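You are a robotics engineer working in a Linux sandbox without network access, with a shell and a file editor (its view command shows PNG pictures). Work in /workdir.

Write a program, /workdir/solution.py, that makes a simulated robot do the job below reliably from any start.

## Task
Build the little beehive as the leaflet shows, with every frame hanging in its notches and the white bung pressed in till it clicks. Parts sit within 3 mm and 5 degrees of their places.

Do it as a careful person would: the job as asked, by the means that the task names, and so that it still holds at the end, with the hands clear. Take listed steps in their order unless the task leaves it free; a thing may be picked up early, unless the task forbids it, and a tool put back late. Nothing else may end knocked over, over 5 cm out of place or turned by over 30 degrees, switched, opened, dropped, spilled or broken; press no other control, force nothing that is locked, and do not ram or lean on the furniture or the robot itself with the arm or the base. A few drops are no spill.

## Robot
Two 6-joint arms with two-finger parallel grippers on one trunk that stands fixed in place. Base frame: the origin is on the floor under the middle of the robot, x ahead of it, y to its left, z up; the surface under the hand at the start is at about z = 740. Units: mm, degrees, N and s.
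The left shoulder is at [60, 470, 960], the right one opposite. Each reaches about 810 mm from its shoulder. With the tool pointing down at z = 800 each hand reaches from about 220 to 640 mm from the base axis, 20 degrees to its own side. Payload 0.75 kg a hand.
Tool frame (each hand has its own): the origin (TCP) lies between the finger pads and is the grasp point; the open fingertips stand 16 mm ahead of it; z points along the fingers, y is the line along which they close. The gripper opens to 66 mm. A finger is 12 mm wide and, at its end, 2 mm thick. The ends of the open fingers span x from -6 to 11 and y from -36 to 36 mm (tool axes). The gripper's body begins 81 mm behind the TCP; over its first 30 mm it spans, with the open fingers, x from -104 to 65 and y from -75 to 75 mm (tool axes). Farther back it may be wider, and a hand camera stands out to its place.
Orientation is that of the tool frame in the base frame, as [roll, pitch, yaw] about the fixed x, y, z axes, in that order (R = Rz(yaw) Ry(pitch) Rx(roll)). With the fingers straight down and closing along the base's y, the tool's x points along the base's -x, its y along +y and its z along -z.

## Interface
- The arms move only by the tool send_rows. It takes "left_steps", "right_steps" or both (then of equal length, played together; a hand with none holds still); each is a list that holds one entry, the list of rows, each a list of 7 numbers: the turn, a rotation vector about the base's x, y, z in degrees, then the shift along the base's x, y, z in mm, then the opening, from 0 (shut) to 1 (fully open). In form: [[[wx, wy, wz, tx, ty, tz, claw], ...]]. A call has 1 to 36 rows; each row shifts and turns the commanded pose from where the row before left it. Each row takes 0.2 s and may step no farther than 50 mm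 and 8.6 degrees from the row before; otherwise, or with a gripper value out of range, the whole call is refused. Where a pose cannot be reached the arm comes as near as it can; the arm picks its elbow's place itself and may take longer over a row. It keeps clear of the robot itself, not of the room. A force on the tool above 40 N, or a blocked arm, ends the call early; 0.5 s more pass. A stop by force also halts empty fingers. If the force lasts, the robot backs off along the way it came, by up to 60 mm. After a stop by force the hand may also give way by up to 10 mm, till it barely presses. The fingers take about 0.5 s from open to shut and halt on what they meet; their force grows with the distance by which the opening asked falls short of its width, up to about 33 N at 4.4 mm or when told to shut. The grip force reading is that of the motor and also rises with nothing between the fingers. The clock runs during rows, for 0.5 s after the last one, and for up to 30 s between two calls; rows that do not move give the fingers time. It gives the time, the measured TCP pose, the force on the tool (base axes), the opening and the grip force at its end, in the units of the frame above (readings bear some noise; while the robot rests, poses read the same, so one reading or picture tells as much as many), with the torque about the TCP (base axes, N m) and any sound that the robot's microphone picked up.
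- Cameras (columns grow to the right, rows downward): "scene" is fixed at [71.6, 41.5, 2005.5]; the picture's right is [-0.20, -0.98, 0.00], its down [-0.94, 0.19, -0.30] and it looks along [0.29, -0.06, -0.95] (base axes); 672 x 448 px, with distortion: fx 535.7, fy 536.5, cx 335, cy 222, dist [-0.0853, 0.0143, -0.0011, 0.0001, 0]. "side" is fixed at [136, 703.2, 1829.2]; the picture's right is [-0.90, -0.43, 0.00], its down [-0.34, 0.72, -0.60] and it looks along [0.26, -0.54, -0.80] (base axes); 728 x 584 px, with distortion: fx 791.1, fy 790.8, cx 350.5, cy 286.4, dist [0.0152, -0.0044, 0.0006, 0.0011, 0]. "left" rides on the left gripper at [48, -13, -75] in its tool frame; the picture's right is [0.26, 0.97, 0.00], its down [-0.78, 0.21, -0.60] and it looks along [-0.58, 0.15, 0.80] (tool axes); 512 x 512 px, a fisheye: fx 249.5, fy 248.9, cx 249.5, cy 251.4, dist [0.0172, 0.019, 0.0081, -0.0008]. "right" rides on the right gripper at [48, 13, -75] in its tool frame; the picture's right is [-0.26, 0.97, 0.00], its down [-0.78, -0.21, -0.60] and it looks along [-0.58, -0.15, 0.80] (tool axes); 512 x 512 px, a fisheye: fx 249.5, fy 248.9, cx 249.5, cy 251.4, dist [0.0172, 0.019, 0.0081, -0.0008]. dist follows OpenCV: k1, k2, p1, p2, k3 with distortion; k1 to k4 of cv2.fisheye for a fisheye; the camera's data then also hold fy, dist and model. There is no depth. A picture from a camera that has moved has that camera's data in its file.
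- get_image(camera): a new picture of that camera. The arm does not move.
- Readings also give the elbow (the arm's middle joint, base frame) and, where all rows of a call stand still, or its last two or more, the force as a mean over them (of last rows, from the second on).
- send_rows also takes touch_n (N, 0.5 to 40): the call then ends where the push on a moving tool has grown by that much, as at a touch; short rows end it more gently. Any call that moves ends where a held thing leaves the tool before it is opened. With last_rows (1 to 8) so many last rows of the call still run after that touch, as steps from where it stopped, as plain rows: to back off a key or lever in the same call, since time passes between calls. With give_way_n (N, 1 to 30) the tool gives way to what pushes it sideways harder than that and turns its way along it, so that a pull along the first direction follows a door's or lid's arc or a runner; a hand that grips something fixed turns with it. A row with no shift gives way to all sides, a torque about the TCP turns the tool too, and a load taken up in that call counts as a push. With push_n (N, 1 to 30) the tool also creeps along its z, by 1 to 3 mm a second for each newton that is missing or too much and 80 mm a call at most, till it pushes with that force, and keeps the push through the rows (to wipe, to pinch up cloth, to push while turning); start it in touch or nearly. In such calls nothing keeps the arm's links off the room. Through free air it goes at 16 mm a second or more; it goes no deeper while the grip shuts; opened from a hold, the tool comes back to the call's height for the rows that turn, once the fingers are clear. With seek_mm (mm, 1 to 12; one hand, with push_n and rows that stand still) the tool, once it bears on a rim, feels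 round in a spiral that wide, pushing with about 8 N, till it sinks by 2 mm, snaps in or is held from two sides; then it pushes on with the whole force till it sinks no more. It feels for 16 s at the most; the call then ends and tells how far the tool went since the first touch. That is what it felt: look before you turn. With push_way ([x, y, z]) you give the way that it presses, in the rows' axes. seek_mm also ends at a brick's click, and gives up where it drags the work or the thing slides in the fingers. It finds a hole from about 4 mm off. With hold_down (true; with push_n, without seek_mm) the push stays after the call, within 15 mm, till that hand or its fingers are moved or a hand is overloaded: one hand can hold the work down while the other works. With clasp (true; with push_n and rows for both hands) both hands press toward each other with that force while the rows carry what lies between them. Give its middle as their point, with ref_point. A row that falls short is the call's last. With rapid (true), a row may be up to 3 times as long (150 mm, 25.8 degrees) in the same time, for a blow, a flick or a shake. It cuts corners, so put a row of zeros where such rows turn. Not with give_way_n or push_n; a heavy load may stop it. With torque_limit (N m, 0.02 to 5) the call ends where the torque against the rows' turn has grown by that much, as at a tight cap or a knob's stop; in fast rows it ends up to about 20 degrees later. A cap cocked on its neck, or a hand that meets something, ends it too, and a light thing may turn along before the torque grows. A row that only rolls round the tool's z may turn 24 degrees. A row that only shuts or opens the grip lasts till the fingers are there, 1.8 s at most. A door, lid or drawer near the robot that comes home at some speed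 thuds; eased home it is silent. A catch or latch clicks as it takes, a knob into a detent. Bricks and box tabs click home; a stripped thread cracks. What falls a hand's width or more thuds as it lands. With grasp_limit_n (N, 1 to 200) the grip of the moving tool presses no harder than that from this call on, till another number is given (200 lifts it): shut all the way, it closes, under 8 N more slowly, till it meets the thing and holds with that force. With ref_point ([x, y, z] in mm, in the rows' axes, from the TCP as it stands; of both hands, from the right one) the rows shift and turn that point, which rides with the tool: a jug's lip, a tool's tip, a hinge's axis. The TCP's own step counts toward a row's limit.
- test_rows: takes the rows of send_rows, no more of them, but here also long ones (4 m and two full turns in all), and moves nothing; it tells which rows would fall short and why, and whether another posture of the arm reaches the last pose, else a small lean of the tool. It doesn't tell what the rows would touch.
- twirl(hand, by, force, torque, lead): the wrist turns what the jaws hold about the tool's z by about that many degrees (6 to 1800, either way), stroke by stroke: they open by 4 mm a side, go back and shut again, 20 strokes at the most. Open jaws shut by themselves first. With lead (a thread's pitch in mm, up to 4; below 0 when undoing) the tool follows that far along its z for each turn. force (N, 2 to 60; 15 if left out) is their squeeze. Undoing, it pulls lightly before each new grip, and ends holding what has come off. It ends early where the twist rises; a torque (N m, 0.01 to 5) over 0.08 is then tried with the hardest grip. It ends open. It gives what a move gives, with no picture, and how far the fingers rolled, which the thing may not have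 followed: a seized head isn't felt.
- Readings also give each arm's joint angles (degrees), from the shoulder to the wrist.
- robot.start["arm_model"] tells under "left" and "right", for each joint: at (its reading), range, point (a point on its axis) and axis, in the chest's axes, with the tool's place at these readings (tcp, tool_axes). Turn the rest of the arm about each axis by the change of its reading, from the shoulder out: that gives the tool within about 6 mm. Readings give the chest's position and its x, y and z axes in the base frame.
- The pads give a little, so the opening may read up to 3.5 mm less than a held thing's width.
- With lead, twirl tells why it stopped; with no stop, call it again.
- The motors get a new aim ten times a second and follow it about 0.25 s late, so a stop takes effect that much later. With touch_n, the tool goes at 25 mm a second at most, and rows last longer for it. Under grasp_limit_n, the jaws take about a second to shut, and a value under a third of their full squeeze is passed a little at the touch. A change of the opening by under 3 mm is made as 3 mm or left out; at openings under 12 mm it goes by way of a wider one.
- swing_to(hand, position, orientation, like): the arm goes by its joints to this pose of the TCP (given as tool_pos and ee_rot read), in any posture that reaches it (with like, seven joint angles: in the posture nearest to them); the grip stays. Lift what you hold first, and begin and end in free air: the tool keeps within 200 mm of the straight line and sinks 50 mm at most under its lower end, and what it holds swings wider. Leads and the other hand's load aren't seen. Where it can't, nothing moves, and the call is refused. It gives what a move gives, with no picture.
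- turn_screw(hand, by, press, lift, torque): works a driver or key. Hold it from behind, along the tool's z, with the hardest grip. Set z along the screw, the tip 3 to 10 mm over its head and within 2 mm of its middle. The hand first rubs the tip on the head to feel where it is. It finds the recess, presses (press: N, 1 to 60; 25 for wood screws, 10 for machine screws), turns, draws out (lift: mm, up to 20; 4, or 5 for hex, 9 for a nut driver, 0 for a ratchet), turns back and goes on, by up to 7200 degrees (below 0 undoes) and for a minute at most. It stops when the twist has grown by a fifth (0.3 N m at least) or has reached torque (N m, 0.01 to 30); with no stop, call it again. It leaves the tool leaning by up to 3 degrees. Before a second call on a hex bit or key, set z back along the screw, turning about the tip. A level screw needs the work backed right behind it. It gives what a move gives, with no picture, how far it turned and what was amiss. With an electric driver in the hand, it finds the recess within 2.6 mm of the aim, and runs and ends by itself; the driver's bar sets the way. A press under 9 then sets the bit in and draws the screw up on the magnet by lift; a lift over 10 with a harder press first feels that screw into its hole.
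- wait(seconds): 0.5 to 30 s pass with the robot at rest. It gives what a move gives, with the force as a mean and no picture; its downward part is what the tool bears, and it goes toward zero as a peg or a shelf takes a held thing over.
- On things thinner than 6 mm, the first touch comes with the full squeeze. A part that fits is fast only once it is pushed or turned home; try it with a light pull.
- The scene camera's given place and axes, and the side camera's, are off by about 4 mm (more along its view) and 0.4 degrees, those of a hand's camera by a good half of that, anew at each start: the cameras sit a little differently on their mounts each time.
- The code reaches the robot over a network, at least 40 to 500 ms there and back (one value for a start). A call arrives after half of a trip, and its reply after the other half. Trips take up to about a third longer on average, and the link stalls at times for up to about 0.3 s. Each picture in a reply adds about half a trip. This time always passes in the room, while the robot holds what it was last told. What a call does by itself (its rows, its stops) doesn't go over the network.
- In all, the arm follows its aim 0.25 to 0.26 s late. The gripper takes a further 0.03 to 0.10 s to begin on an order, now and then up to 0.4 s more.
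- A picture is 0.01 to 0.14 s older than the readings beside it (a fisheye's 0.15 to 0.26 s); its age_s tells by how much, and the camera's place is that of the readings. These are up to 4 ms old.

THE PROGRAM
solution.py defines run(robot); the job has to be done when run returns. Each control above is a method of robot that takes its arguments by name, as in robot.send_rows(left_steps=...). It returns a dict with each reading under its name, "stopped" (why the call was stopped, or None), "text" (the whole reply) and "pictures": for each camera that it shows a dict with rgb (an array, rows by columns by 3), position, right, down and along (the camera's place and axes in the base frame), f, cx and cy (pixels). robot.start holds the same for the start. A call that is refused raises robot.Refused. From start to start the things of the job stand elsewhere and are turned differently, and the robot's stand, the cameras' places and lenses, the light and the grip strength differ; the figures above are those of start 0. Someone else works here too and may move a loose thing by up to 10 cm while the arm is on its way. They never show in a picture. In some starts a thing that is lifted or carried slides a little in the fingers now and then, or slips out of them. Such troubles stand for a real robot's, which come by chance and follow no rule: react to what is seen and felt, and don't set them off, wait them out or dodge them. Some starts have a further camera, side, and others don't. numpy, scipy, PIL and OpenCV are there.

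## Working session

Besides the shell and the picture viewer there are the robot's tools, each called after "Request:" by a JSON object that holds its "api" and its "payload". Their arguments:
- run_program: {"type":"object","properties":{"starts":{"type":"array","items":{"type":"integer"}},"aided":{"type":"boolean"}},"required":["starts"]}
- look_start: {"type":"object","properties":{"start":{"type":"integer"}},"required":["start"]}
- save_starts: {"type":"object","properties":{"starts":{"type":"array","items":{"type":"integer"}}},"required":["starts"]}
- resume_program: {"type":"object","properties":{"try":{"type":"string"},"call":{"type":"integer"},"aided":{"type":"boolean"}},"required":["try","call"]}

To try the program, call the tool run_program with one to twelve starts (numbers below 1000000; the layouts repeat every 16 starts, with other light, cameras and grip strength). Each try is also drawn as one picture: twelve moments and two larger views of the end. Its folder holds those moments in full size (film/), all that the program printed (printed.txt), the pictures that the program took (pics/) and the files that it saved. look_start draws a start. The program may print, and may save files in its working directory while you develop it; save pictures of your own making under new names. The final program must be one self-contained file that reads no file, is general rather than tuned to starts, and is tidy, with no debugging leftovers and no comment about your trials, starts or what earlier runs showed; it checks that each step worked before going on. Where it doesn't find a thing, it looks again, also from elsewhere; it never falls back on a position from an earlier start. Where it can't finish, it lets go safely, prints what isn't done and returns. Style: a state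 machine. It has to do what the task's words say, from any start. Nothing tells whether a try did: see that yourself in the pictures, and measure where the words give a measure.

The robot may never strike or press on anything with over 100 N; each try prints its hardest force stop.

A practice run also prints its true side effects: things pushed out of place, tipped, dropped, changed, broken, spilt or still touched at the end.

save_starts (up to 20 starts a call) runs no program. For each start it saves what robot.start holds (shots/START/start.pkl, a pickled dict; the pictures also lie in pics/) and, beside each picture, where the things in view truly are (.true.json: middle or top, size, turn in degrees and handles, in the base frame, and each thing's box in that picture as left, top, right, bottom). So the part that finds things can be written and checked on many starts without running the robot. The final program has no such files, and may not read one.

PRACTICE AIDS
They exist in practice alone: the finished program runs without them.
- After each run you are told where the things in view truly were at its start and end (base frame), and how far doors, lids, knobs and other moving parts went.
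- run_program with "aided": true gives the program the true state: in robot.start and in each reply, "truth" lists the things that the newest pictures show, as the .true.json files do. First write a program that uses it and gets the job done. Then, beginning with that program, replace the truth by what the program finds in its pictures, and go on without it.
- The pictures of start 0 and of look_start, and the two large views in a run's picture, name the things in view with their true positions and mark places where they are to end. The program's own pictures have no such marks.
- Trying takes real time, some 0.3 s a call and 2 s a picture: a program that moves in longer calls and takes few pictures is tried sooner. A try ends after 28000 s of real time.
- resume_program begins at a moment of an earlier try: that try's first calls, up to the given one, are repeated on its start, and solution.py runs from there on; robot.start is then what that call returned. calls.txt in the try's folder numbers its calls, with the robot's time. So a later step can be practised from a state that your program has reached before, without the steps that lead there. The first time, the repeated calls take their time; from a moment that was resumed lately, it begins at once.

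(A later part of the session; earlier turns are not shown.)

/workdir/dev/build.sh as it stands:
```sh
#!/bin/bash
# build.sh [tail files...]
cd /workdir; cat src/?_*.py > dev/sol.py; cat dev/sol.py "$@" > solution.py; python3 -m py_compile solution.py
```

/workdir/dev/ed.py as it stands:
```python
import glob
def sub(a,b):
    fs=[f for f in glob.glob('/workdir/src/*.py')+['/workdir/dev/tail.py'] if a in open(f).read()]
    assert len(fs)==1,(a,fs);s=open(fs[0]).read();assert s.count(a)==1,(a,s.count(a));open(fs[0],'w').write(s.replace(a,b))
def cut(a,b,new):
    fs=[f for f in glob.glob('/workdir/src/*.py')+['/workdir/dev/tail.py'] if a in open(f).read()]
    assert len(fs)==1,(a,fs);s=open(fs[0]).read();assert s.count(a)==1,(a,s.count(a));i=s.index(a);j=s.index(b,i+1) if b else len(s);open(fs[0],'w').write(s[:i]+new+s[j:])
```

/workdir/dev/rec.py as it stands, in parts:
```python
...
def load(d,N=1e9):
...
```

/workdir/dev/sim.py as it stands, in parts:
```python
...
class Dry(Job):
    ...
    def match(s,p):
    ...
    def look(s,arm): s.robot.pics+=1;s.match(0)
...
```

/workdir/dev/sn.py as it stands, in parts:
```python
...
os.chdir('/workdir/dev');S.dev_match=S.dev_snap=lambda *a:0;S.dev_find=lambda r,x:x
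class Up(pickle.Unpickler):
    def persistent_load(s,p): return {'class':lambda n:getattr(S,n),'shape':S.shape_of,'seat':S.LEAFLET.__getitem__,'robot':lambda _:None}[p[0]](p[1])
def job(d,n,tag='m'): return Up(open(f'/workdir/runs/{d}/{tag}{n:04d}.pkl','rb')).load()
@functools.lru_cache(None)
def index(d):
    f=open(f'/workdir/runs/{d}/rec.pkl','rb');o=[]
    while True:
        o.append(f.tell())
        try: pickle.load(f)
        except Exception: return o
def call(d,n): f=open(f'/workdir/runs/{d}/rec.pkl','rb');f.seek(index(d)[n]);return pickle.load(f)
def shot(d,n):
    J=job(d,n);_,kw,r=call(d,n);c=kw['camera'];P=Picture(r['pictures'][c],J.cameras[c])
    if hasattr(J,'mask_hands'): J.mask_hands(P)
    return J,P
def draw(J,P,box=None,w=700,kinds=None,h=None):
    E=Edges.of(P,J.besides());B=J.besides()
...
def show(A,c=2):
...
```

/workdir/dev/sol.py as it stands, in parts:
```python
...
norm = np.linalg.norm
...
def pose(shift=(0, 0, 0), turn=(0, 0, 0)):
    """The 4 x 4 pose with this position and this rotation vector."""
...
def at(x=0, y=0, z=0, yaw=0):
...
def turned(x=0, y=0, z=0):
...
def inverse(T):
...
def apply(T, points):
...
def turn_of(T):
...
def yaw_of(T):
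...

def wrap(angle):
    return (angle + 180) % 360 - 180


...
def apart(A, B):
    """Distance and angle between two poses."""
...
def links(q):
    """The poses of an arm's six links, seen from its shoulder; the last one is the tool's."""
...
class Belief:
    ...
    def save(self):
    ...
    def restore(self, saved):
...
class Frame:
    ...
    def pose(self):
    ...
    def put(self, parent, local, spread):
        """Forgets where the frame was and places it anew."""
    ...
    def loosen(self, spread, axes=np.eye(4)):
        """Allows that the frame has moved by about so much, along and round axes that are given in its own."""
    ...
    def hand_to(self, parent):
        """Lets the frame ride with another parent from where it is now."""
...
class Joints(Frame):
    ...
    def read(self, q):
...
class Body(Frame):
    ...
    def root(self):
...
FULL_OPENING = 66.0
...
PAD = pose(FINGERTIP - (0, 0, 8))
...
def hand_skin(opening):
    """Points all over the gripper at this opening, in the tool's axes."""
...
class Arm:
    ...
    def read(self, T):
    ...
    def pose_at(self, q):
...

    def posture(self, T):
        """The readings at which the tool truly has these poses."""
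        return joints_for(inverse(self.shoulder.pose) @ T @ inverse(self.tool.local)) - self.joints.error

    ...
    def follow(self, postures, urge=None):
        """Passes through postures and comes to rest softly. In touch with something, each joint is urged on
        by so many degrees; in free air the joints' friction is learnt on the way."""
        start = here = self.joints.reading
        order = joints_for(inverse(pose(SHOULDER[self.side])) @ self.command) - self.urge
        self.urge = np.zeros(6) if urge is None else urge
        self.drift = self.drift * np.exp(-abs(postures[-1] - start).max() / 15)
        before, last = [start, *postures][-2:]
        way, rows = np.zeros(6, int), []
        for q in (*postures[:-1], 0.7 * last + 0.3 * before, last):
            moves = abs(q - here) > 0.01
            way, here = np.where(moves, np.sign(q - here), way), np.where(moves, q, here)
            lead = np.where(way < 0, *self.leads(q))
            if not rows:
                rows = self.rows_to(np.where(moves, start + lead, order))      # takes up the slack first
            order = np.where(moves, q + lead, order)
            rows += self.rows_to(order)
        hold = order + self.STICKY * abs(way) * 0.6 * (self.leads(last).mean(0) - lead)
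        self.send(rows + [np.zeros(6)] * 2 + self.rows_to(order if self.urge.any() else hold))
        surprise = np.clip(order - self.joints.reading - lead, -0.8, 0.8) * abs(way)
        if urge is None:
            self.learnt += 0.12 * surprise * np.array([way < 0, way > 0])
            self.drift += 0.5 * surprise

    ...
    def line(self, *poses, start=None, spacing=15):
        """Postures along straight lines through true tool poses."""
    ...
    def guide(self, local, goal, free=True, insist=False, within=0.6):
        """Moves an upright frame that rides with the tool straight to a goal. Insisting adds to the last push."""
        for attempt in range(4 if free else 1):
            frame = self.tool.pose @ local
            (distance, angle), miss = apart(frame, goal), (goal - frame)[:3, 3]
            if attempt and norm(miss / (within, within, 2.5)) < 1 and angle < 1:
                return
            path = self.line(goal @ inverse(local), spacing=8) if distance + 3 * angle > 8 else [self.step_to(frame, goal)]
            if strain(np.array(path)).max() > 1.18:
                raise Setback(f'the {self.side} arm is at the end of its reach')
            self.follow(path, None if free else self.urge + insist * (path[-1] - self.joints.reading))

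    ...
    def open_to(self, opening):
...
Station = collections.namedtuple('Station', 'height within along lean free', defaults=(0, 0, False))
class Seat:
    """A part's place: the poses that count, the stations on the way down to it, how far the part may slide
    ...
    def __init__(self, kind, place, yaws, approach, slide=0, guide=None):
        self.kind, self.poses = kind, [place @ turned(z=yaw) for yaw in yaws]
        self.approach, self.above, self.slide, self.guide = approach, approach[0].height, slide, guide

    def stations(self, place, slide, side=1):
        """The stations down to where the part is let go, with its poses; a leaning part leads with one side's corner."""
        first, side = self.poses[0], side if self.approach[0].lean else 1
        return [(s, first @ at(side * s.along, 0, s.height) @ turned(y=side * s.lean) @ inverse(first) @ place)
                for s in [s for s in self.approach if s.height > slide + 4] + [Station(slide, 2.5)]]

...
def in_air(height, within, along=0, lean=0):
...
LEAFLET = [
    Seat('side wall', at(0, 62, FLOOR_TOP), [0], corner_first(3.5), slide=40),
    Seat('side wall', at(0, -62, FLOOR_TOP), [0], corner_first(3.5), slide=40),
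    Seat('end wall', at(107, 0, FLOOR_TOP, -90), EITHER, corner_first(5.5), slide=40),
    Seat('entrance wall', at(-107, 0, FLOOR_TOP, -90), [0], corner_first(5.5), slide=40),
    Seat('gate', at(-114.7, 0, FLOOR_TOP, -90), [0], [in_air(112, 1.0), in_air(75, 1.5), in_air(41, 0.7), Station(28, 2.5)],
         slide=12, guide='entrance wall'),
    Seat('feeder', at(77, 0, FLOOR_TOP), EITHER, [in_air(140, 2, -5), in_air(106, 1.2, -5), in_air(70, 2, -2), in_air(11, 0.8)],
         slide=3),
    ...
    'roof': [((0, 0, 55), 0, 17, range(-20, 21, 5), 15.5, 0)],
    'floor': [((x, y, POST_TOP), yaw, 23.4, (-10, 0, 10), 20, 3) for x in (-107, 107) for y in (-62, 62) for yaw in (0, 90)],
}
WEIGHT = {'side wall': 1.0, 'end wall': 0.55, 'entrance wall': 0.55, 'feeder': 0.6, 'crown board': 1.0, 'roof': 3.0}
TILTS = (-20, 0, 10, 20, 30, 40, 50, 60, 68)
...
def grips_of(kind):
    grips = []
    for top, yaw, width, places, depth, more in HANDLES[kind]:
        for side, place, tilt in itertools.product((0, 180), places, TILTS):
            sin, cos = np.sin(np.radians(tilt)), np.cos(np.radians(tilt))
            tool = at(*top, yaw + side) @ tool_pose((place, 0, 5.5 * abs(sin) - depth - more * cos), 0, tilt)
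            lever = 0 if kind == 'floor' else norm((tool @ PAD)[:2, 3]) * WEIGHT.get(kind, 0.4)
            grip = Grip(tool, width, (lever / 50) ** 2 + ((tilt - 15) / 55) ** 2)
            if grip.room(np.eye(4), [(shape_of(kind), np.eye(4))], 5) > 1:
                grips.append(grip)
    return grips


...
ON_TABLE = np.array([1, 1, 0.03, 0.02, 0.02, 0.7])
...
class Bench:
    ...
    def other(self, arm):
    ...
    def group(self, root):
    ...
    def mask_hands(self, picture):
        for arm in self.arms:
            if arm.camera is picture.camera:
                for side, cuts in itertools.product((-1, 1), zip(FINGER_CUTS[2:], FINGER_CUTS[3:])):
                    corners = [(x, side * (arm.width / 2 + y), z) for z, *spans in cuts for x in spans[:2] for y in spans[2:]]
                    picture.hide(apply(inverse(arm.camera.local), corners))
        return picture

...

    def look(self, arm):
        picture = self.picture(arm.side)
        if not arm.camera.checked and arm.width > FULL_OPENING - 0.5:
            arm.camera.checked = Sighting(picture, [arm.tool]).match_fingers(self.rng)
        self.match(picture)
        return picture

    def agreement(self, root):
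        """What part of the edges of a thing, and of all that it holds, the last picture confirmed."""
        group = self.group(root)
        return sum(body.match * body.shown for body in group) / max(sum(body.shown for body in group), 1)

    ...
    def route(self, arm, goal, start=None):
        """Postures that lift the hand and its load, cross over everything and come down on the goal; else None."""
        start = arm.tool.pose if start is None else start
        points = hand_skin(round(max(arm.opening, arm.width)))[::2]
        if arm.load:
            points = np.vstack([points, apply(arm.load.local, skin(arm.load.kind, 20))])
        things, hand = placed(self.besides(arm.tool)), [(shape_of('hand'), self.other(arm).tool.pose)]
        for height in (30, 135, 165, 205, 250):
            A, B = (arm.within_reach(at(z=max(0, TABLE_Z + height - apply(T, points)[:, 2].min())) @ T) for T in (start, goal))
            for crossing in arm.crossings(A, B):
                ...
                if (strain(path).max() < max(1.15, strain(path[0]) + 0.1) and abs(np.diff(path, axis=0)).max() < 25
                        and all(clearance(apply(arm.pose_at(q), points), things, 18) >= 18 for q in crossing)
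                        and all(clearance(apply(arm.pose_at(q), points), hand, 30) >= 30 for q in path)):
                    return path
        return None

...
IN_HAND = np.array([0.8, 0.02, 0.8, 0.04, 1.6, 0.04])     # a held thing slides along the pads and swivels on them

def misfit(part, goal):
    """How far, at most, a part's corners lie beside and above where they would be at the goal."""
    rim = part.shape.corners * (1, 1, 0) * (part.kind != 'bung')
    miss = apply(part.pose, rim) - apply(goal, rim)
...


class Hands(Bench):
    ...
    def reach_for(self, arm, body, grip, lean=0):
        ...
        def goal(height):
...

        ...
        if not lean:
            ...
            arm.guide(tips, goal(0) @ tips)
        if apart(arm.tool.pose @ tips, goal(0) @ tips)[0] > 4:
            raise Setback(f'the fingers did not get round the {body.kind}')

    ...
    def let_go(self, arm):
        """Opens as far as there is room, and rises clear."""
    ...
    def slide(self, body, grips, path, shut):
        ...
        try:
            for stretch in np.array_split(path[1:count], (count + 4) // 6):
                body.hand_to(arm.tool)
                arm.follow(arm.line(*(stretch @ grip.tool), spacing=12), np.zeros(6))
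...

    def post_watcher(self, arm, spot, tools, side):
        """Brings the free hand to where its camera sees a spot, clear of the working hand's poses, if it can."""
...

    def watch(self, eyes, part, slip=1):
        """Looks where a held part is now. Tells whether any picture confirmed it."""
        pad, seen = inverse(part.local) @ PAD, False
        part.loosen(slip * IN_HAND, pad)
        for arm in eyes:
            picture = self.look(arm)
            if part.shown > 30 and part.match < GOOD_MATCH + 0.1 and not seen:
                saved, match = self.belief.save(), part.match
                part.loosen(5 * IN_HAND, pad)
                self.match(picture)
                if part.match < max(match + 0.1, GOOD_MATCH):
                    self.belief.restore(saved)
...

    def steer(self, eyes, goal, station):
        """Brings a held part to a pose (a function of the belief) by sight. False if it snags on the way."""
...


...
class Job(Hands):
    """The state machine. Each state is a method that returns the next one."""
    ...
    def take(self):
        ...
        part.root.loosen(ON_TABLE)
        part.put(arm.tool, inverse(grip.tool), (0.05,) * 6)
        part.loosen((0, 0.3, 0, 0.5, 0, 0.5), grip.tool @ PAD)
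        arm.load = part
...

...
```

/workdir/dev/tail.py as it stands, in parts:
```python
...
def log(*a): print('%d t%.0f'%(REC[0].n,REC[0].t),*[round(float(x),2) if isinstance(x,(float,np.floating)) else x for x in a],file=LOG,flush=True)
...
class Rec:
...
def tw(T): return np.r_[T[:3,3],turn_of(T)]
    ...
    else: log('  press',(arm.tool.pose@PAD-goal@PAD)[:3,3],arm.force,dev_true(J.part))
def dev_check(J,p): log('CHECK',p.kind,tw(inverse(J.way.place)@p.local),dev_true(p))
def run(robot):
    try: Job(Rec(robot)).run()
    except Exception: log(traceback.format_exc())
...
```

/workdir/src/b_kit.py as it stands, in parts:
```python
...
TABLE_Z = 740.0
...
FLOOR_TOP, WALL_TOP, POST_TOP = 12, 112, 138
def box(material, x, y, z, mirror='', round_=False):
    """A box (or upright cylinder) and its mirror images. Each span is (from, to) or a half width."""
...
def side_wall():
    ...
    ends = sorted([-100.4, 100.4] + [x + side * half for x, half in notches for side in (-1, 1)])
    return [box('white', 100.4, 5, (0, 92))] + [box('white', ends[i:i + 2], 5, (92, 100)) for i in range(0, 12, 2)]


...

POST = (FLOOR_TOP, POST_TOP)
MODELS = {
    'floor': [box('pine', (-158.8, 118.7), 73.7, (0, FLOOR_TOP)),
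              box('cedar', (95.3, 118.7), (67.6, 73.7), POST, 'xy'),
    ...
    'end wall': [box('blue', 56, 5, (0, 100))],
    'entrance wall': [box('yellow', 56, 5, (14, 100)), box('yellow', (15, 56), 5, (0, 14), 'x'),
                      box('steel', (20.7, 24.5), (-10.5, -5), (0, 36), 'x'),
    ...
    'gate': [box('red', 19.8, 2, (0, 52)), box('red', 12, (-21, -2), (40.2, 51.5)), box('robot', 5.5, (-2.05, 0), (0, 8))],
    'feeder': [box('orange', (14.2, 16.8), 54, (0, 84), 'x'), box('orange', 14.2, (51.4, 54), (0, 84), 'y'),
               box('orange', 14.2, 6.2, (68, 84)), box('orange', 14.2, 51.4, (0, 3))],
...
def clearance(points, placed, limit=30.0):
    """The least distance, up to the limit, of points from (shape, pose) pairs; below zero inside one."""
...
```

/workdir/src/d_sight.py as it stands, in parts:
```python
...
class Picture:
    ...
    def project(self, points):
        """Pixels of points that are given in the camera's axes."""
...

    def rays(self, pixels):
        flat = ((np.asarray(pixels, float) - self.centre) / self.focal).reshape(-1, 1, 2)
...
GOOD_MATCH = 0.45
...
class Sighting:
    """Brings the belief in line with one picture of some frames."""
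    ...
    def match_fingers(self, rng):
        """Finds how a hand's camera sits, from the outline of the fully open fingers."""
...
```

```bash
cd /workdir/dev && export OMP_NUM_THREADS=1 OPENBLAS_NUM_THREADS=1 && ./lg '011*' && cat > t.py <<'E'
from sn import *
import glob
A=[]
for d,k in (('011_start4',0.55),('011_start4',0.9),('011_start9',0.62)):
    ns=sorted(int(f[-8:-4]) for f in glob.glob(f'/workdir/runs/{d}/m0*.pkl'));i=int(k*len(ns))
    for n in ns[i:i+2]:
        J,P=shot(d,n);A.append(draw(J,P,(0,0,512,512),w=512));print(d,n)
show(A,3)
E
python3 t.py
```

```text
011_start1: 18:SLIDE_H <36 left arm  14 (left hand): held thing left tool; comm> 41:SLIDE_H 62:sidL50 <77 fingers did not get round side wall> 84:sidL60x17 184:SLIDE_H <203 floor has moved> 207:SLIDE_H <231 floor has moved> END 231 t506 cpu78
011_start13: 19BADFIND:feeder 20BADFIND:feeder 22BADFIND:feeder 26BADFIND:feeder 28BADFIND:feeder <40 feeder is nowhere to be seen> <85 feeder is nowhere to be seen> <130 feeder is nowhere to be seen> <175 feeder is nowhere to be seen> END 175 t525 cpu80
011_start3: 15:SLIDE_H 33:sidL40x9 93:SLIDE_H 115:sidL20x8 157:endL40x16 255:entL20x8 317:gatL20x10 <411 gate does not go in>x6 <467 gate does not go in>x9 <539 gate does not go in>x6 <593 gate does not go in> END 593 t1078 cpu116
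011_start4: 16:SLIDE_H 39:sidL40x7 84:SLIDE_H 100:sidL20x10 148:endL40x7 198:entL20x9 256:gatL20 <284 gate does not go in>x9 <342 gate does not go in>x9 <413 gate does not go in>x9 <484 gate does not go in> END 484 t904 cpu116
011_start6: 11:SLIDE_H 30:sidL40x10 99:SLIDE_H 121:sidL30 <135 fingers did not get round side wall> 139:sidL20x8 193:endL40x17 281:entL20x36 <462 entrance wall does not go in>x35 633:gatL20x2 <671 left arm  8 (left hand): force on tool passed its li>x3 <698 left arm  8 (left hand): force on tool passed its li> END 698 t1045 cpu134
011_start9: 11:SLIDE_H 31:sidL30x9 91:sidL0x8 149:endL10x9 197:SLIDE_H <217 floor has moved> 221:SLIDE_H 238:entL20x8 291:gatL20x5 <343 gate does not go in>x4 <386 gate does not go in>x7 <444 gate does not go in> END 444 t742 cpu106
011_start4 270
011_start4 272
011_start4 437
011_start4 442
011_start9 289
011_start9 290
```

View /workdir/dev/a.png

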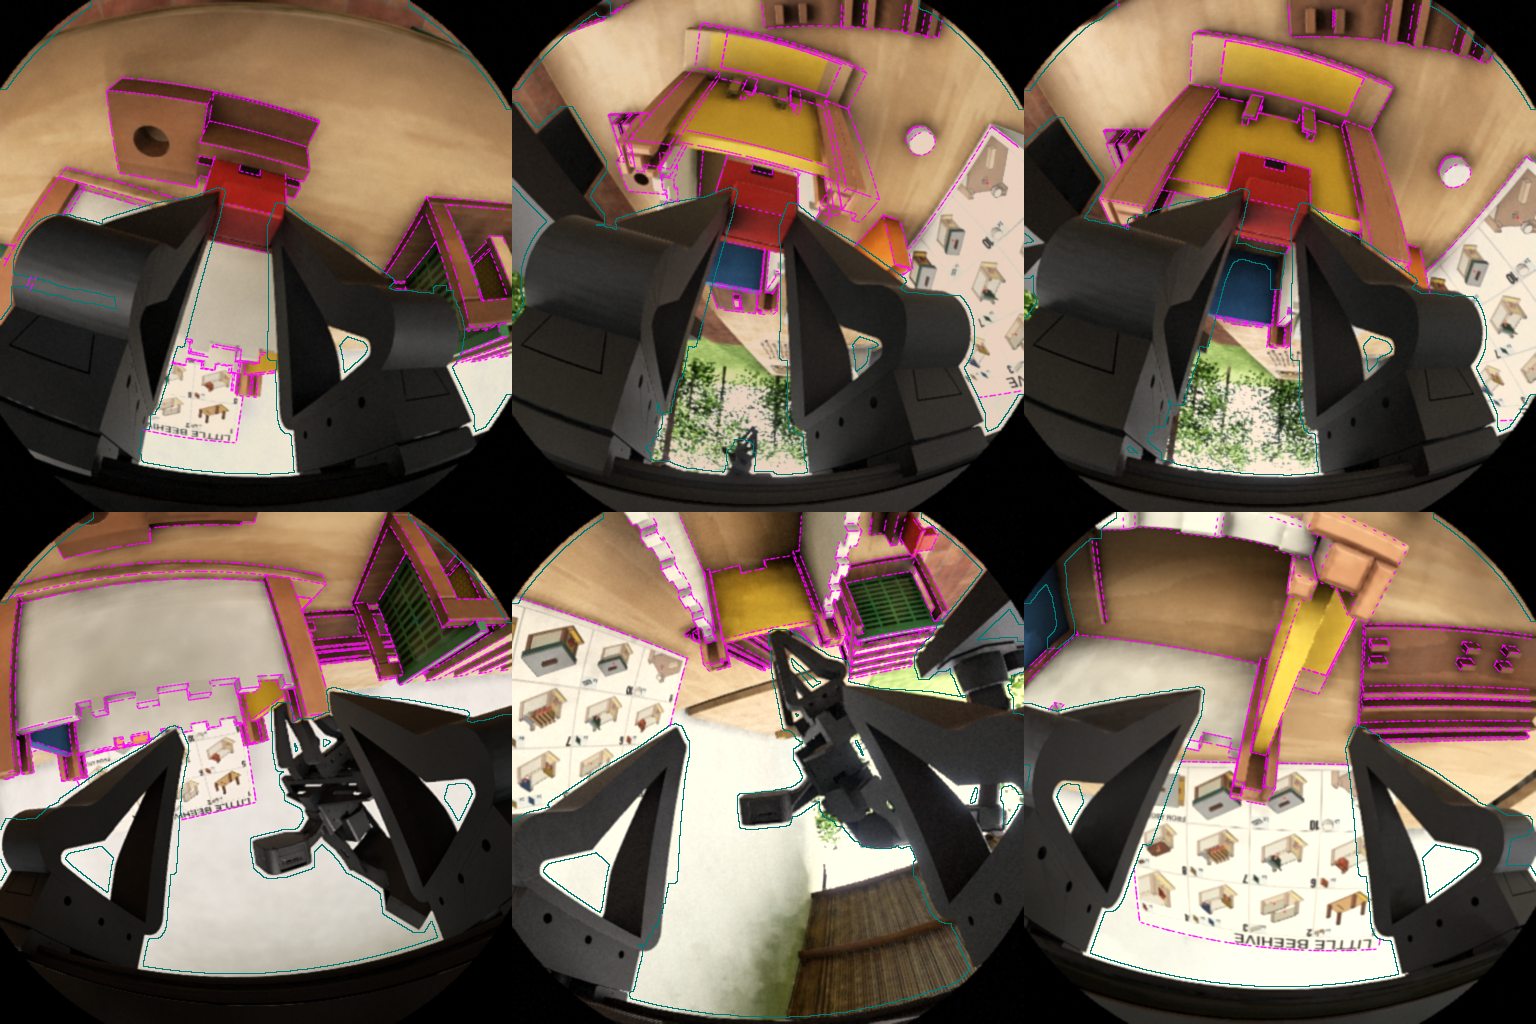

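```bash
cd /workdir/dev && export OMP_NUM_THREADS=1 OPENBLAS_NUM_THREADS=1 && cat > e1.py <<'E'
from ed import *
# models
cut("    'entrance wall': [box('yellow', 56, 5, (14","    'feeder': [box('orange'", """    'entrance wall': [box('yellow', 56, 5, (12, 100)), box('yellow', (15.5, 56), 5, (0, 12), 'x'),
                      box('steel', (20.7, 24.8), (-10, -5), (0, 35), 'x'),
                      box('steel', (16, 24.8), (-12.4, -10), (0, 35), 'x')],
    'gate': [box('red', 19.8, 2, (0, 52)), box('red', 11.6, (-21, -2), (40.2, 51.5)),
             box('robot', 5.5, (-2.05, 0), (0, 6.5))],
""")
sub("[box('white', 100.4, 5, (0, 92))] + [box('white', ends[i:i + 2], 5, (92, 100))","[box('white', 100.4, 5, (0, 91.6))] + [box('white', ends[i:i + 2], 5, (91.6, 100))")
sub("POST = (FLOOR_TOP, POST_TOP)","POST = (FLOOR_TOP, POST_TOP - 0.6)")
sub("73.7, (0, FLOOR_TOP))","73.7, (1.5, FLOOR_TOP))")
# seats
sub("        self.kind, self.poses = kind, [place @","        self.kind, self.axes, self.poses = kind, place, [place @")
sub("""        first, side = self.poses[0], side if self.approach[0].lean else 1
        return [(s, first @ at(side * s.along, 0, s.height) @ turned(y=side * s.lean) @ inverse(first) @ place)""",
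"""        side = side if self.approach[0].lean else 1
        return [(s, self.axes @ at(side * s.along, 0, s.height) @ turned(y=side * s.lean) @ inverse(self.axes) @ place)""")
cut("    Seat('gate', at(-114.7","    Seat('feeder'","""    Seat('gate', at(-114.5, 0, FLOOR_TOP), [-90],
         [in_air(112, 3, -9), in_air(62, 2, -5, -3), in_air(42, 1.0, -0.5, -3), Station(38, 1.5, 1, -3), Station(26, 2.5, 0.6, -2)],
         slide=12, guide='entrance wall'),
""")
# route check
sub("hand_skin(round(max(arm.opening, arm.width)))[::2]","hand_skin(round(max(arm.opening, arm.width)))")
sub("clearance(apply(arm.pose_at(q), points), things, 18) >= 18","clearance(apply(arm.pose_at(q), points), things, 22) >= 22")
# guide
sub("""        for attempt in range(4 if free else 1):
            frame = self.tool.pose @ local
            (distance, angle), miss = apart(frame, goal), (goal - frame)[:3, 3]
""","""        friction = self.learnt, self.drift
        for attempt in range(4 if free else 1):
            frame = self.tool.pose @ local
            (distance, angle), miss = apart(frame, goal), (goal - frame)[:3, 3]
            if attempt and miss[2] < -6:        # something is in the way
                self.learnt, self.drift = friction
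                return
""")
sub("""            self.learnt += 0.12 * surprise * np.array([way < 0, way > 0])
            self.drift += 0.5 * surprise""","""            self.learnt = self.learnt + 0.12 * surprise * np.array([way < 0, way > 0])
            self.drift = self.drift + 0.5 * surprise""")
# masks
sub("""    def rays(self, pixels):""","""    def reveal_beside(self, centres, radius):
        \"\"\"Ahead of a hand's own fingertips, what is dark can be the robot only toward these balls.\"\"\"
        beside = np.zeros_like(self.hidden)
        cv2.circle(beside[:int(self.centre[1] - 0.3 * self.focal[1])], np.int32(self.centre), int(1.1 * self.focal[0]), 1, -1)
        for pixel, distance in zip(self.project(centres), norm(centres, axis=1)):
            cv2.circle(beside, np.int32(pixel), int(1.3 * self.focal[0] * radius / distance), 0, -1)
        self.hidden &= 1 - beside

    def rays(self, pixels):""")
sub("""            if arm.camera is picture.camera:
""","""            if arm.camera is picture.camera:
                picture.reveal_beside(apply(inverse(arm.camera.pose), self.other(arm).spine()), 90)
""")
sub("""    def posture(self, T):""","""    def spine(self):
        \"\"\"Points along the arm, from the shoulder to the tool.\"\"\"
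        joints = apply(self.shoulder.pose, [T[:3, 3] for T in links(self.joints.reading)])
        return np.linspace(joints[:-1], joints[1:], 6).reshape(-1, 3)

    def posture(self, T):""")
# look
cut("    def look(self, arm):","    def agreement(self","""    def look(self, arm, *loose):
        \"\"\"Matches a new picture of a hand's camera. Loose things, each given as (body, spread, axes),
        are searched for more widely if they aren't where they were believed to be.\"\"\"
        picture = self.picture(arm.side)
        if not arm.camera.checked and arm.width > FULL_OPENING - 0.5:
            arm.camera.checked = Sighting(picture, [arm.tool]).match_fingers(self.rng)
        before = self.belief.save()
        self.match(picture)
        for body, spread, axes in loose:
            best = self.agreement(body), before, self.belief.save()
            for factor in (0, -2, 2, -4, 4):
                if best[0] > GOOD_MATCH + 0.1 * (factor == 0) or sum(part.shown for part in self.group(body)) < 25:
                    break
                self.belief.restore(before)
                body.local = body.local @ axes @ pose(turn=factor * spread[3:]) @ inverse(axes)
                body.loosen(spread, axes)
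                guess = self.belief.save()
                self.match(picture)
                if self.agreement(body) > max(best[0] + 0.1, GOOD_MATCH):
                    best = self.agreement(body), guess, self.belief.save()
                self.belief.restore(best[2])
            before = best[1]
        return picture

""")
cut("    def watch(self","    def steer(self","""    def watch(self, eyes, part, slip=1):
        \"\"\"Looks where a held part is now. False if the pictures should show it and don't.\"\"\"
        pad, matches = inverse(part.local) @ PAD, []
        part.loosen(slip * IN_HAND, pad)
        for arm in eyes:
            loose = [(self.hive, 4 * ON_TABLE, np.eye(4)), (part, 4 * IN_HAND, pad)]
            self.look(arm, *loose[:1 if max(matches, default=0) > GOOD_MATCH else 2])
            matches += [part.match] * int(part.shown > 25 or part.match > GOOD_MATCH)
        return max(matches, default=1) > GOOD_MATCH

""")
# reach_for tolerance, take
sub("""        if apart(arm.tool.pose @ tips, goal(0) @ tips)[0] > 4:
            raise""","""        if apart(arm.tool.pose @ tips, goal(0) @ tips)[0] > (7 if body.root.kind == 'rack' else 4.5):
            raise""")
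sub("""        part.put(arm.tool, inverse(grip.tool), (0.05,) * 6)
""","""        skew = inverse(arm.tool.pose @ PAD) @ part.pose @ turned(x=self.way.lean) @ grip.tool @ PAD
        squared = pose(skew[:3, 3] * (1, 0, 1), turn_of(skew) * (0, 1, 0))
        part.put(arm.tool, PAD @ squared @ inverse(grip.tool @ PAD), (0.05,) * 6)
""")
# slide
sub("23.4, (-10, 0, 10), 20, 3)","23.4, (0, 6, 12), 20, 3)")
sub("""            lever = 0 if kind == 'floor' else norm((tool @ PAD)[:2, 3]) * WEIGHT.get(kind, 0.4)
""","""            lever = norm((tool @ PAD)[:2, 3] - (top[:2] if kind == 'floor' else 0)) * WEIGHT.get(kind, 0.4)
""")
sub("'crown board': 1.0, 'roof': 3.0}","'crown board': 1.0, 'roof': 3.0,\n          'floor': 10.0}")
cut("""        try:
            for stretch in np.array_split""","    def post_watcher","""        pivot, lag = at(*(grip.tool @ PAD)[:2, 3]), np.eye(4)
        for stretch in np.array_split(path[1:count], (count + 3) // 5):
            body.hand_to(arm.tool)
            try:
                arm.follow(arm.line(*(stretch @ lag @ grip.tool), spacing=12), np.zeros(6))
            finally:
                body.put(None, flat(body.pose, TABLE_Z), 2 * ON_TABLE)
                body.loosen(SLID, pivot)
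            self.look(arm, (body, SLID, pivot))
            twist = yaw_of(inverse(body.pose) @ arm.tool.pose @ inverse(grip.tool))
            lag = pivot @ turned(z=twist) @ inverse(pivot)
            dev_slide(self, arm, body, grip, stretch[-1])  # DEV
            if abs(twist) > 20 or self.agreement(body) < GOOD_MATCH - 0.1:
                break
        else:
            self.failures[arm, grip] -= 1
        self.let_go(arm)
        body.loosen(SLID, pivot)
        arm.open_to(FULL_OPENING)
        self.look(arm, (body, SLID, pivot))
        if self.agreement(body) < GOOD_MATCH:
            self.doubtful.append(body)

""")
sub("""

def misfit(""","""
SLID = np.array([3, 3, 0, 0, 0, 3.5])


def misfit(""")
sub("""def wrap(angle):""","""def flat(T, height):
    return at(*T[:2, 3], height, yaw_of(T))


def wrap(angle):""")
sub("def dev_check(","""def dev_slide(J,arm,body,grip,goal): log('  slide miss',tw(inverse(goal)@body.pose)[[0,1,5]],'grip',tw(inverse(body.pose@pose((grip.tool@PAD)[:3,3]))@arm.tool.pose@inverse(grip.tool)@pose((grip.tool@PAD)[:3,3])),'w',arm.width,'F',arm.force,'agree',J.agreement(body))
def dev_check(""")
sub("""def run(robot):
    try: Job(Rec(robot)).run()""","""class Up(pickle.Unpickler):
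    def persistent_load(s,p): return {'class':lambda n:globals()[n],'shape':shape_of,'seat':LEAFLET.__getitem__,'robot':lambda _:REC[0]}[p[0]](p[1])
def resumed(robot):
    import glob
    R=Rec(robot);t=robot.start.get('time',0)
    if not t and 'scene' in robot.start.get('pictures',{}) and 'left' in robot.start['pictures']: return Job(R)
    key=lambda r:[np.round(p['position'],0).tolist() for p in r.get('pictures',{}).values()]
    f=open('/workdir/dev/resume.txt').read().split()[0]
    J=Up(open('/workdir/runs/'+f+'.pkl','rb')).load();R.n=int(f[-4:]);state=getattr(J,f.split('/')[1][:-4])
    log('RESUMED',f)
    orig=Job.survey
    def survey(s): Job.survey=orig;return state
    Job.survey=survey
    return J
def run(robot):
    try: resumed(robot).run()""")
E
python3 e1.py && ./build.sh dev/tail.py && ./lg 011_start4 240 262 a | cut -c1-120; ls ../runs/011_start4/choose*; cat sim.py | head -70
```

```text
240 look left lea.0 roo.8 rac.9 sid.8 sid.4 end.9 ent.7 cra.9 exc.9 fee.7 flo.7
240 z112 [-.7 -.7 -1.1 .1 .4 .0] hand [1.5 4.5 .2] Fz 4.1 T-B [.8 .1 -.8] tilt 4
242 look right lea.0 rac.7 sid.9 sid.7 ent.6 cra.7 fra.6 fra.9 fra1.0 fra.6 exc.6 flo.8 gat.7 bun1.0
243 look left lea.0 roo.8 rac.9 sid.8 sid.4 ent.7 cra.8 exc1.0 fee.8 flo.7
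243 z88 [.6 .2 -3.3 .1 -.3 -.2] hand [1.9 5.4 .6] Fz -2.2 T-B [.7 1.1 .3] tilt 0
245 look right lea.0 rac.6 sid.9 sid.7 ent.6 cra.7 fra.6 fra.9 fra1.0 fra.7 exc.6 flo.7 gat.7 bun1.0
246 look left lea.1 roo.7 rac.9 sid.7 sid.4 ent.7 cra.8 exc1.0 fee.7 flo.6
246 z45 [.4 .1 -.9 .2 -.0 -.3] hand [1.5 4.9 .3] Fz 3.8 T-B [.2 -.3 -.1] tilt 0
248 look right lea.1 rac.8 sid.9 sid.7 ent.4 cra.7 fra.6 exc.7 flo.6 gat.7 bun1.0
248 look right lea.1 rac.8 sid.9 sid.7 ent.4 cra.7 fra.6 exc.7 flo.6 gat.7 bun1.0
249 look left lea.2 roo.7 rac.9 sid.8 sid.4 ent.5 cra.7 fee.2 flo.7
249 look left lea.2 roo.7 rac.9 sid.8 sid.4 ent.6 cra.7 fee.1 flo.6
249 z-0 [-.7 -.1 .1 .1 .5 -.1] hand [1.3 4.7 -.2] Fz 4.6 T-B [.3 -.8 -.1] tilt 0
249 == release entrance wall
252 == check entrance wall
254 look right lea.0 rac.8 sid.9 sid.7 ent.6 cra.6 fra.6 fra.7 fra.9 exc.6 flo.7 gat.7 bun1.0
255 look left lea.3 rac.9 sid.8 sid.4 ent.9 cra.8 exc1.0 flo.7
255 CHECK entrance wall [.2 .2 .5 .1 .1 -.2] T-B [.1 -.3 -.5] tilt 0
255 == choose entrance wall
256 look scene lea1.0 roo.6 rac.9 sid.8 sid.7 end.6 cra.8 fra1.0 fra1.0 fra.6 fra.6 exc.9 cro.9 fee.5 flo.7 blo.9 gat.8
256 plan 4 [440.2 12.2 -111.5] fee->(410,-28,-126)
256 == take gate left grip [-.0 -11.2 56.5] tilt 20 lean 0 slide .0 cost .0
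259 look left lea.3 sid.3 sid.2 ent.6 cra.7 fra.6 exc.6 fee.4 flo.3 blo.9 gat.8
../runs/011_start4/choose0015.pkl
../runs/011_start4/choose0038.pkl
../runs/011_start4/choose0083.pkl
../runs/011_start4/choose0099.pkl
../runs/011_start4/choose0147.pkl
../runs/011_start4/choose0197.pkl
../runs/011_start4/choose0255.pkl
"""kinematic dry run of the whole job: sim.py layouts..."""
import sys,os,pickle,time,multiprocessing as mp,traceback
sys.path[:0]=['/workdir','/workdir/dev'];os.makedirs('/tmp/sim',exist_ok=True);os.chdir('/workdir/dev')
import fit0
os.chdir('/tmp/sim')
import solution as S
from solution import *
os.chdir('/workdir/dev')
KIND={'side':'side wall','end':'end wall','entrance':'entrance wall','crown':'crown board'}
LEAF=[(741,-156,-8),(742,10,-4),(721,-3,4),(683,-54,9),(699,-123,-7),(718,-39,-1),(712,110,2),(804,-63,1),(732,-91,2),(749,89,9),(752,87,-6),(727,-57,16),(742,-120,12),(692,-24,1),(722,-50,1),(761,17,-2)]
def seg(a,b,n=8): return np.linspace(a,b,n)
class Fake:
    class Refused(Exception): pass
    def __init__(s,n): s.start=pickle.load(open(f'../shots/{n%32}/start.pkl','rb'));s.r={k:v for k,v in s.start.items() if k!='pictures'};s.r['stopped']=None;s.r['text']='';s.C={};s.q={};s.n=0;s.t=0;s.truth=None;s.hits={}
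    def out(s,h):
        T=pose(SHOULDER[h])@links(s.q[h])[-1];s.r[h+'_tool_pos']=T[:3,3];s.r[h+'_ee_rot']=Rotation.from_matrix(T[:3,:3]).as_euler('xyz',degrees=True);s.n+=1;return dict(s.r)
    def swing_to(s,hand,position,orientation,like):
        s.C[hand]=pose(position,Rotation.from_euler('xyz',orientation,degrees=True).as_rotvec(degrees=True));s.q[hand]=joints_for(inverse(pose(SHOULDER[hand]))@s.C[hand]);return s.out(hand)
    def send_rows(s,**kw):
        h='left' if 'left_steps' in kw else 'right';J=s.J;arm=[a for a in J.arms if a.side==h][0];rows=kw[h+'_steps'][0]
        B=J.besides(arm.tool);o=J.other(arm);OL=[pose(SHOULDER[o.side])@L for L in links(s.q[o.side])]
        for row in rows:
            p=s.C[h][:3,3]+row[3:6];s.C[h]=pose(turn=row[:3])@s.C[h];s.C[h][:3,3]=p;s.t+=.2
            od=joints_for(inverse(pose(SHOULDER[h]))@s.C[h]);dn,up=arm.leads(s.q[h])-arm.learnt-arm.drift;s.q[h]=np.clip(s.q[h],od-up,od-dn)
            L=[pose(SHOULDER[h])@L for L in links(s.q[h])];P=apply(L[-1],hand_skin(round(max(arm.opening,arm.width))))
            hit=lambda k,c:s.hits.__setitem__(k,min(s.hits.get(k,99),round(c)))
            if clearance(P,placed(B),0)<-1:
                for b in B:
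                    c=clearance(P,placed([b]),0)
                    if c<-1: hit(f'{s.state}:{J.part and J.part.kind}:hand-{b.kind}',c)
            d=norm(np.vstack([seg(L[2][:3,3],L[3][:3,3]),seg(L[3][:3,3],L[5][:3,3])[:5]])[:,None]-np.vstack([seg(OL[2][:3,3],OL[3][:3,3]),seg(OL[3][:3,3],OL[5][:3,3])[:5]]),axis=2).min()
            if d<130: hit(f'{s.state}:arms',d-130)
            c=clearance(P,[(shape_of('hand'),OL[-1])],15)
            if c<15: hit(f'{s.state}:{J.part and J.part.kind}:hands',c)
        w=rows[-1][6]*66;s.r[h+'_gripper_width']=w if w>0 else s.held;s.t+=.7
        s.r['text']='click' if s.state=='press' else ''
        return s.out(h)
class Dry(Job):
    def picture(s,name):
        s.robot.pics+=1
        if not s.surveyed: return Picture(s.robot.start['pictures'][name],s.cameras[name])
    def match(s,p):
        for b in s.bodies: b.shown,b.match=100,.9
    def look(s,arm): s.robot.pics+=1;s.match(0)
    def find(s,p,roots,within=0): s.match(0);return roots
    def shut_on(s,arm,body,grip): s.robot.held=grip.width-.5;Job.shut_on(s,arm,body,grip)
    def press(s): s.robot.held=0;return Job.press(s)
def job(n):
    t0=time.process_time();R=Fake(n);R.pics=0;S.REC[0]=R;S.LOG=open(f'/tmp/sim/{n}.txt','w');S.NTR[0]=0;J=R.J=Dry(R);out=[]
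    for a in J.arms: a.camera.checked=True
    W=[(KIND.get(k,k),T) for k,T in fit0.world(fit0.truth(n%32))]
    for b in J.bodies:
        b.found=True
        if b.kind=='leaflet': b.local=at(*LEAF[n%16][:2],0,LEAF[n%16][2])@rest_pose('leaflet')
        elif not b.parent: b.local=[T for k,T in W if k==b.kind][0]
    rng=np.random.default_rng(n)
    if n>=32:
        for i in range(1000):
            b=J.body(rng.choice(MOVE));T=at(*rng.uniform(-100,100,2)*.8)@b.pose@at(yaw=rng.uniform(-25,25));known=cv2.convexHull(np.vstack([outline(*t) for t in placed(J.besides())]))[:,0]
            if norm((T-b.pose)[:2,3])>50 and TableMap(placed(J.besides(b)),known).room(np.array([[*apply(T,b.shape.bounds.mean(0))[:2],yaw_of(T)]]),np.ptp(b.shape.bounds,axis=0)[:2]/2)[0]>12: out.append(f'[{b.kind} {(T-b.pose)[:2,3]}]');b.local=T;break
    def st(J,state):
        R.state=k=state.__name__;dev_state(J,state)
        if k=='take': out.append('%s%s%.0f%s%s'%(J.part.kind[:3],J.way.arm.side[0].upper(),np.degrees(np.arccos(-J.way.grip.tool[2,2])),'/%d'%J.way.lean if J.way.lean else '','v%d'%J.way.slide if J.way.slide else ''))
        if k in('set_aside','draw_near'): out.append(k.upper())
        if k=='slide_hive': out.append('(%.0f,%.0f,%.0f)'%tuple(J.routes[0][-1]-J.routes[0][0]))
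    def tr(J,t): out.append(f'<{R.state}: {t}>');dev_trouble(J,t)
    S.dev_state=st;S.dev_trouble=tr;S.print=lambda *a,**k:print(*a,**k) if k else 0
    try: J.run()
    except RuntimeError: pass
    except Exception: out.append(traceback.format_exc()[-350:])
```

```bash
cd /workdir/dev && echo 011_start4/choose0255 > resume.txt && sed -i 's/def look(s,arm): s.robot/def look(s,arm,*a): s.robot/' sim.py
```

```text
(no output)
```

Request:
{"api": "resume_program", "payload": {"try": "011_start4", "call": 255, "aided": true}}

```text
start 4: the program ran to its end; ended at 1895 s after 749 calls; force stops 0; side effects: none; picture: runs/012_start4/film.png
truly, at the start (base frame, mm): hive floor middle [453.0, -60.0, 809.0], turned -96.0 degrees; notched side wall middle [544.0, 282.0, 798.0], turned -90.0 degrees; notched side wall middle [596.0, 282.0, 798.0], turned -90.0 degrees; end wall middle [492.0, 214.0, 798.0], turned -90.0 degrees; entrance wall middle [488.0, 350.0, 798.0], turned -90.0 degrees; wax frame middle [357.0, 411.0, 808.0], turned -81.0 degrees; wax frame middle [364.0, 368.0, 808.0], turned -81.0 degrees; wax frame middle [370.0, 324.0, 808.0], turned -81.0 degrees; wax frame middle [377.0, 281.0, 808.0], turned -81.0 degrees; queen excluder middle [384.0, 237.0, 802.0], turned -81.0 degrees; candy feeder middle [615.0, -144.0, 782.0], turned -19.0 degrees; entrance gate middle [291.0, 70.0, 770.0], turned -103.0 degrees; crown board middle [333.0, -414.0, 751.0], turned -99.0 degrees; hive roof middle [549.0, -406.0, 768.0], turned -95.0 degrees; feed hole bung middle [626.0, 51.0, 750.0], turned 5.0 degrees; small parts block middle [295.0, 41.0, 753.0], turned -103.0 degrees
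truly, at the end (base frame, mm): hive floor middle [406.0, -37.0, 809.0], turned -130.0 degrees; notched side wall middle [440.0, -93.0, 802.0], turned -130.0 degrees; notched side wall middle [345.0, -14.0, 802.0], turned -130.0 degrees; end wall middle [326.0, -135.0, 802.0], turned -40.0 degrees; entrance wall middle [464.0, 33.0, 802.0], turned 140.0 degrees; wax frame middle [442.0, 7.0, 809.0], turned -130.0 degrees; wax frame middle [420.0, -20.0, 809.0], turned -130.0 degrees; wax frame middle [399.0, -46.0, 809.0], turned -130.0 degrees; wax frame middle [377.0, -72.0, 809.0], turned -130.0 degrees; queen excluder middle [362.0, -91.0, 803.0], turned -130.0 degrees; candy feeder middle [347.0, -112.0, 794.0], turned -129.0 degrees; entrance gate middle [473.0, 43.0, 778.0], turned 140.0 degrees; crown board middle [394.0, -53.0, 863.0], turned -130.0 degrees; hive roof middle [393.0, -53.0, 876.0], turned 51.0 degrees; feed hole bung middle [345.0, -111.0, 862.0], turned 4.0 degrees; small parts block middle [295.0, 41.0, 753.0], turned -103.0 degrees
Setback: the roof sits 3.4 mm and 0.1 degrees off
Setback: the roof sits 3.3 mm and 0.4 degrees off
Setback: the roof sits 3.3 mm and 0.5 degrees off
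Setback: the roof sits 3.2 mm and 0.3 degrees off
```

```bash
cd /workdir/dev && ./lg '012*' && ./lg 012_start4 255 520 | cut -c1-140
```

```text
012_start4: 256:gatL20x7 291:feeR20x6 341:SLIDE_H 360:SLIDE_H 380:SLIDE_H 400:SLIDE_H 417:excL30x6 472:fraL20x7 519:fraL20x4 561:fraL20x6 612:fraL20x6 659:croR20x7 720:bunL40x6 806:rooR10x4 <852 roof sits 3.4 mm and 0.1 degrees off> 859:rooR20x4 <900 roof sits 3.3 mm and 0.4 degrees off> 907:rooR20x4 <946 roof sits 3.3 mm and 0.5 degrees off> 953:rooR10x5 <1004 roof sits 3.2 mm and 0.3 degrees off> END 1004 t1894 cpu111
255 RESUMED 011_start4/choose0255
255 == survey entrance wall
255 == choose entrance wall
256 plan 4 [440.2 12.2 -111.5] fee->(410,-28,-127)
256 == take gate left grip [-.0 -11.2 56.5] tilt 20 lean 0 slide .0 cost .0
267 == carry gate
270 == insert gate
272 z112 [.0 -.7 .5 -.3 -.1 -.3] hand [-1.2 -.3 -1.9] Fz .1 T-B [.1 .6 -.6] tilt 1
275 z62 [-.2 -.5 .7 -.1 .2 .1] hand [-1.1 -.1 -2.0] Fz -1.1 T-B [.5 .7 -.2] tilt 2
277 z42 [.2 -.5 -.4 .2 -.0 -.1] hand [-.9 -.2 -2.1] Fz -.2 T-B [.6 .5 .0] tilt 2
279 z38 [-2.4 -.2 3.1 .0 .8 .1] hand [-.8 -.1 -2.3] Fz 1.0 T-B [1.2 .3 -.5] tilt 2
281 z38 [.2 -.2 -1.4 .1 .5 .1] hand [-.7 -.2 -2.3] Fz .5 T-B [.8 .6 -1.0] tilt 2
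283 z26 [.9 -.1 -.4 .1 .0 .1] hand [-.6 -.2 -2.5] Fz 2.0 T-B [1.1 .1 -.2] tilt 1
285 z-0 [.2 -.7 1.1 -1.2 .1 .1] hand [-1.6 -.6 -1.1] Fz 4.5 T-B [.4 .5 -1.3] tilt 1
285 == release gate
288 == check gate
290 CHECK gate [.3 .4 -.6 .6 -.1 -.0] T-B [.5 .0 .7] tilt 0
290 == choose gate
291 plan 3 [439.8 12.3 -111.7] fra->(420,2,-104)
291 == take feeder right grip [15.5 22.2 87.0] tilt 20 lean 0 slide .0 cost .1
307 == carry feeder
312 == insert feeder
316 z140 [.1 1.5 -.3 .6 -.0 -.0] hand [2.6 -2.3 .8] Fz -1.3 T-B [-1.1 1.6 -.7] tilt 0
320 z106 [-.0 1.1 -.2 .4 .3 -.2] hand [2.8 -1.9 1.0] Fz -1.9 T-B [-1.0 1.4 .2] tilt 1
323 z106 [-.1 .8 -.5 .1 .3 -.2] hand [3.1 -1.6 .7] Fz -2.0 T-B [-.1 1.7 .5] tilt 1
327 z70 [-1.0 1.0 -1.6 .1 .3 .0] hand [3.0 -1.5 .8] Fz -1.1 T-B [-.5 1.1 .6] tilt 1
331 z11 [-.2 -.2 .3 -.1 .2 -.1] hand [3.2 -1.4 .4] Fz -1.8 T-B [-.3 1.7 .7] tilt 1
334 z0 [.3 .6 .7 .0 .1 -.1] hand [3.2 -1.5 .3] Fz -.1 T-B [-.4 1.1 .3] tilt 0
334 == release feeder
337 == check feeder
340 CHECK feeder [.4 .2 .9 -.0 .1 -.2] T-B [-.4 .7 -.9] tilt 0
340 == choose feeder
341 plan 3 [440.1 12.1 -111.8] exc->(410,-28,-127)
341 == slide_hive excluder
354 slide [-13.8 12.9 5.8] grip [-1.0 -.8 .9 .1 .1 -3.2] w 23.6 F [4.9 1.1 -1.5] agree .7
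359 == choose excluder
360 plan 3 [426.9 -23.5 -120.9] exc->(407,-34,-128)
360 == slide_hive excluder
374 slide [-20.0 13.5 6.2] grip [1.1 -.2 -.1 .3 .4 -3.3] w 24.2 F [12.6 -7.4 -.6] agree .71
379 == choose excluder
380 plan 3 [428.0 -24.9 -122.1] exc->(408,-35,-130)
380 == slide_hive excluder
394 slide [-17.3 12.8 5.2] grip [.5 -.3 .4 .7 .3 -2.3] w 24.0 F [8.6 -5.0 .5] agree .69
399 == choose excluder
400 plan 3 [427.3 -29.0 -124.4] exc->(407,-39,-132)
400 == slide_hive excluder
411 slide [-3.6 1.1 1.3] grip [-.7 -.4 .0 .2 .4 -1.1] w 23.6 F [10.4 10.2 .7] agree .77
416 == choose excluder
417 plan 2 [410.0 -36.7 -130.7]
417 == take excluder left grip [-.0 -14.9 5.6] tilt 30 lean 0 slide .0 cost .1
433 == carry excluder
439 == insert excluder
445 z106 [.9 .4 .1 .3 -.1 -.0] hand [.3 2.7 2.6] Fz -.5 T-B [.5 .3 -.1] tilt 1
450 z106 [-.1 -.4 1.2 -.0 -.1 .3] hand [.3 3.0 2.6] Fz -.6 T-B [.0 .1 .8] tilt 0
453 z70 [-.1 .1 .3 .2 .1 -.2] hand [.2 3.0 2.2] Fz .4 T-B [.3 -.7 -.3] tilt 0
459 z13 [-.5 -.4 -1.2 .0 -.1 -.3] hand [.3 3.0 2.3] Fz -.3 T-B [.4 .0 .2] tilt 0
462 z13 [-.1 -.3 -.4 .2 .1 -.1] hand [.3 2.9 2.4] Fz 1.1 T-B [.2 -.2 .4] tilt 0
465 z-0 [-.8 .0 -.5 .0 .0 -.0] hand [.2 2.9 2.4] Fz .9 T-B [.2 .3 .5] tilt 0
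465 == release excluder
468 == check excluder
471 CHECK excluder [-.3 .4 .0 .1 2.3 -.3] T-B [1.7 .0 -.0] tilt 0
471 == choose excluder
472 plan 1 [410.0 -36.4 -130.6]
472 == take frame left grip [-.0 -32.2 7.0] tilt 20 lean 0 slide .0 cost .4
484 == carry frame
489 == insert frame
493 z98 [.3 -.0 -1.9 -.3 .1 -.0] hand [.5 1.2 .1] Fz -.8 T-B [-.3 .6 -.6] tilt 0
497 z50 [-.2 -.6 -.7 -.5 .1 .2] hand [.3 1.0 -.2] Fz -3.1 T-B [.2 -.1 -.8] tilt 1
500 z13 [.3 -.2 -.5 -.3 .0 -.3] hand [.2 1.1 .0] Fz .1 T-B [.3 .0 -.0] tilt 0
503 z13 [.4 -.2 -.5 -.3 .0 -.3] hand [.1 1.2 .0] Fz -.3 T-B [.3 -.0 -.0] tilt 0
506 z13 [.4 -.2 -.5 -.3 .0 -.3] hand [.1 1.2 .0] Fz -.3 T-B [.2 -.0 -.0] tilt 0
509 z13 [-.2 .0 -.2 -.2 .0 .3] hand [.1 1.2 -.0] Fz -.4 T-B [-.6 -.2 -.3] tilt 0
512 z-0 [.4 -.0 -.1 .0 .1 .2] hand [-.1 1.1 .0] Fz 5.9 T-B [-.4 .3 -.4] tilt 0
512 == release frame
515 == check frame
518 CHECK frame [.5 .2 .0 .3 .3 .0] T-B [-.2 -.0 -.5] tilt 0
518 == choose frame
519 plan 1 [410.0 -36.6 -130.6]
519 == take frame left grip [-.0 -22.2 7.0] tilt 20 lean 0 slide .0 cost .0
```

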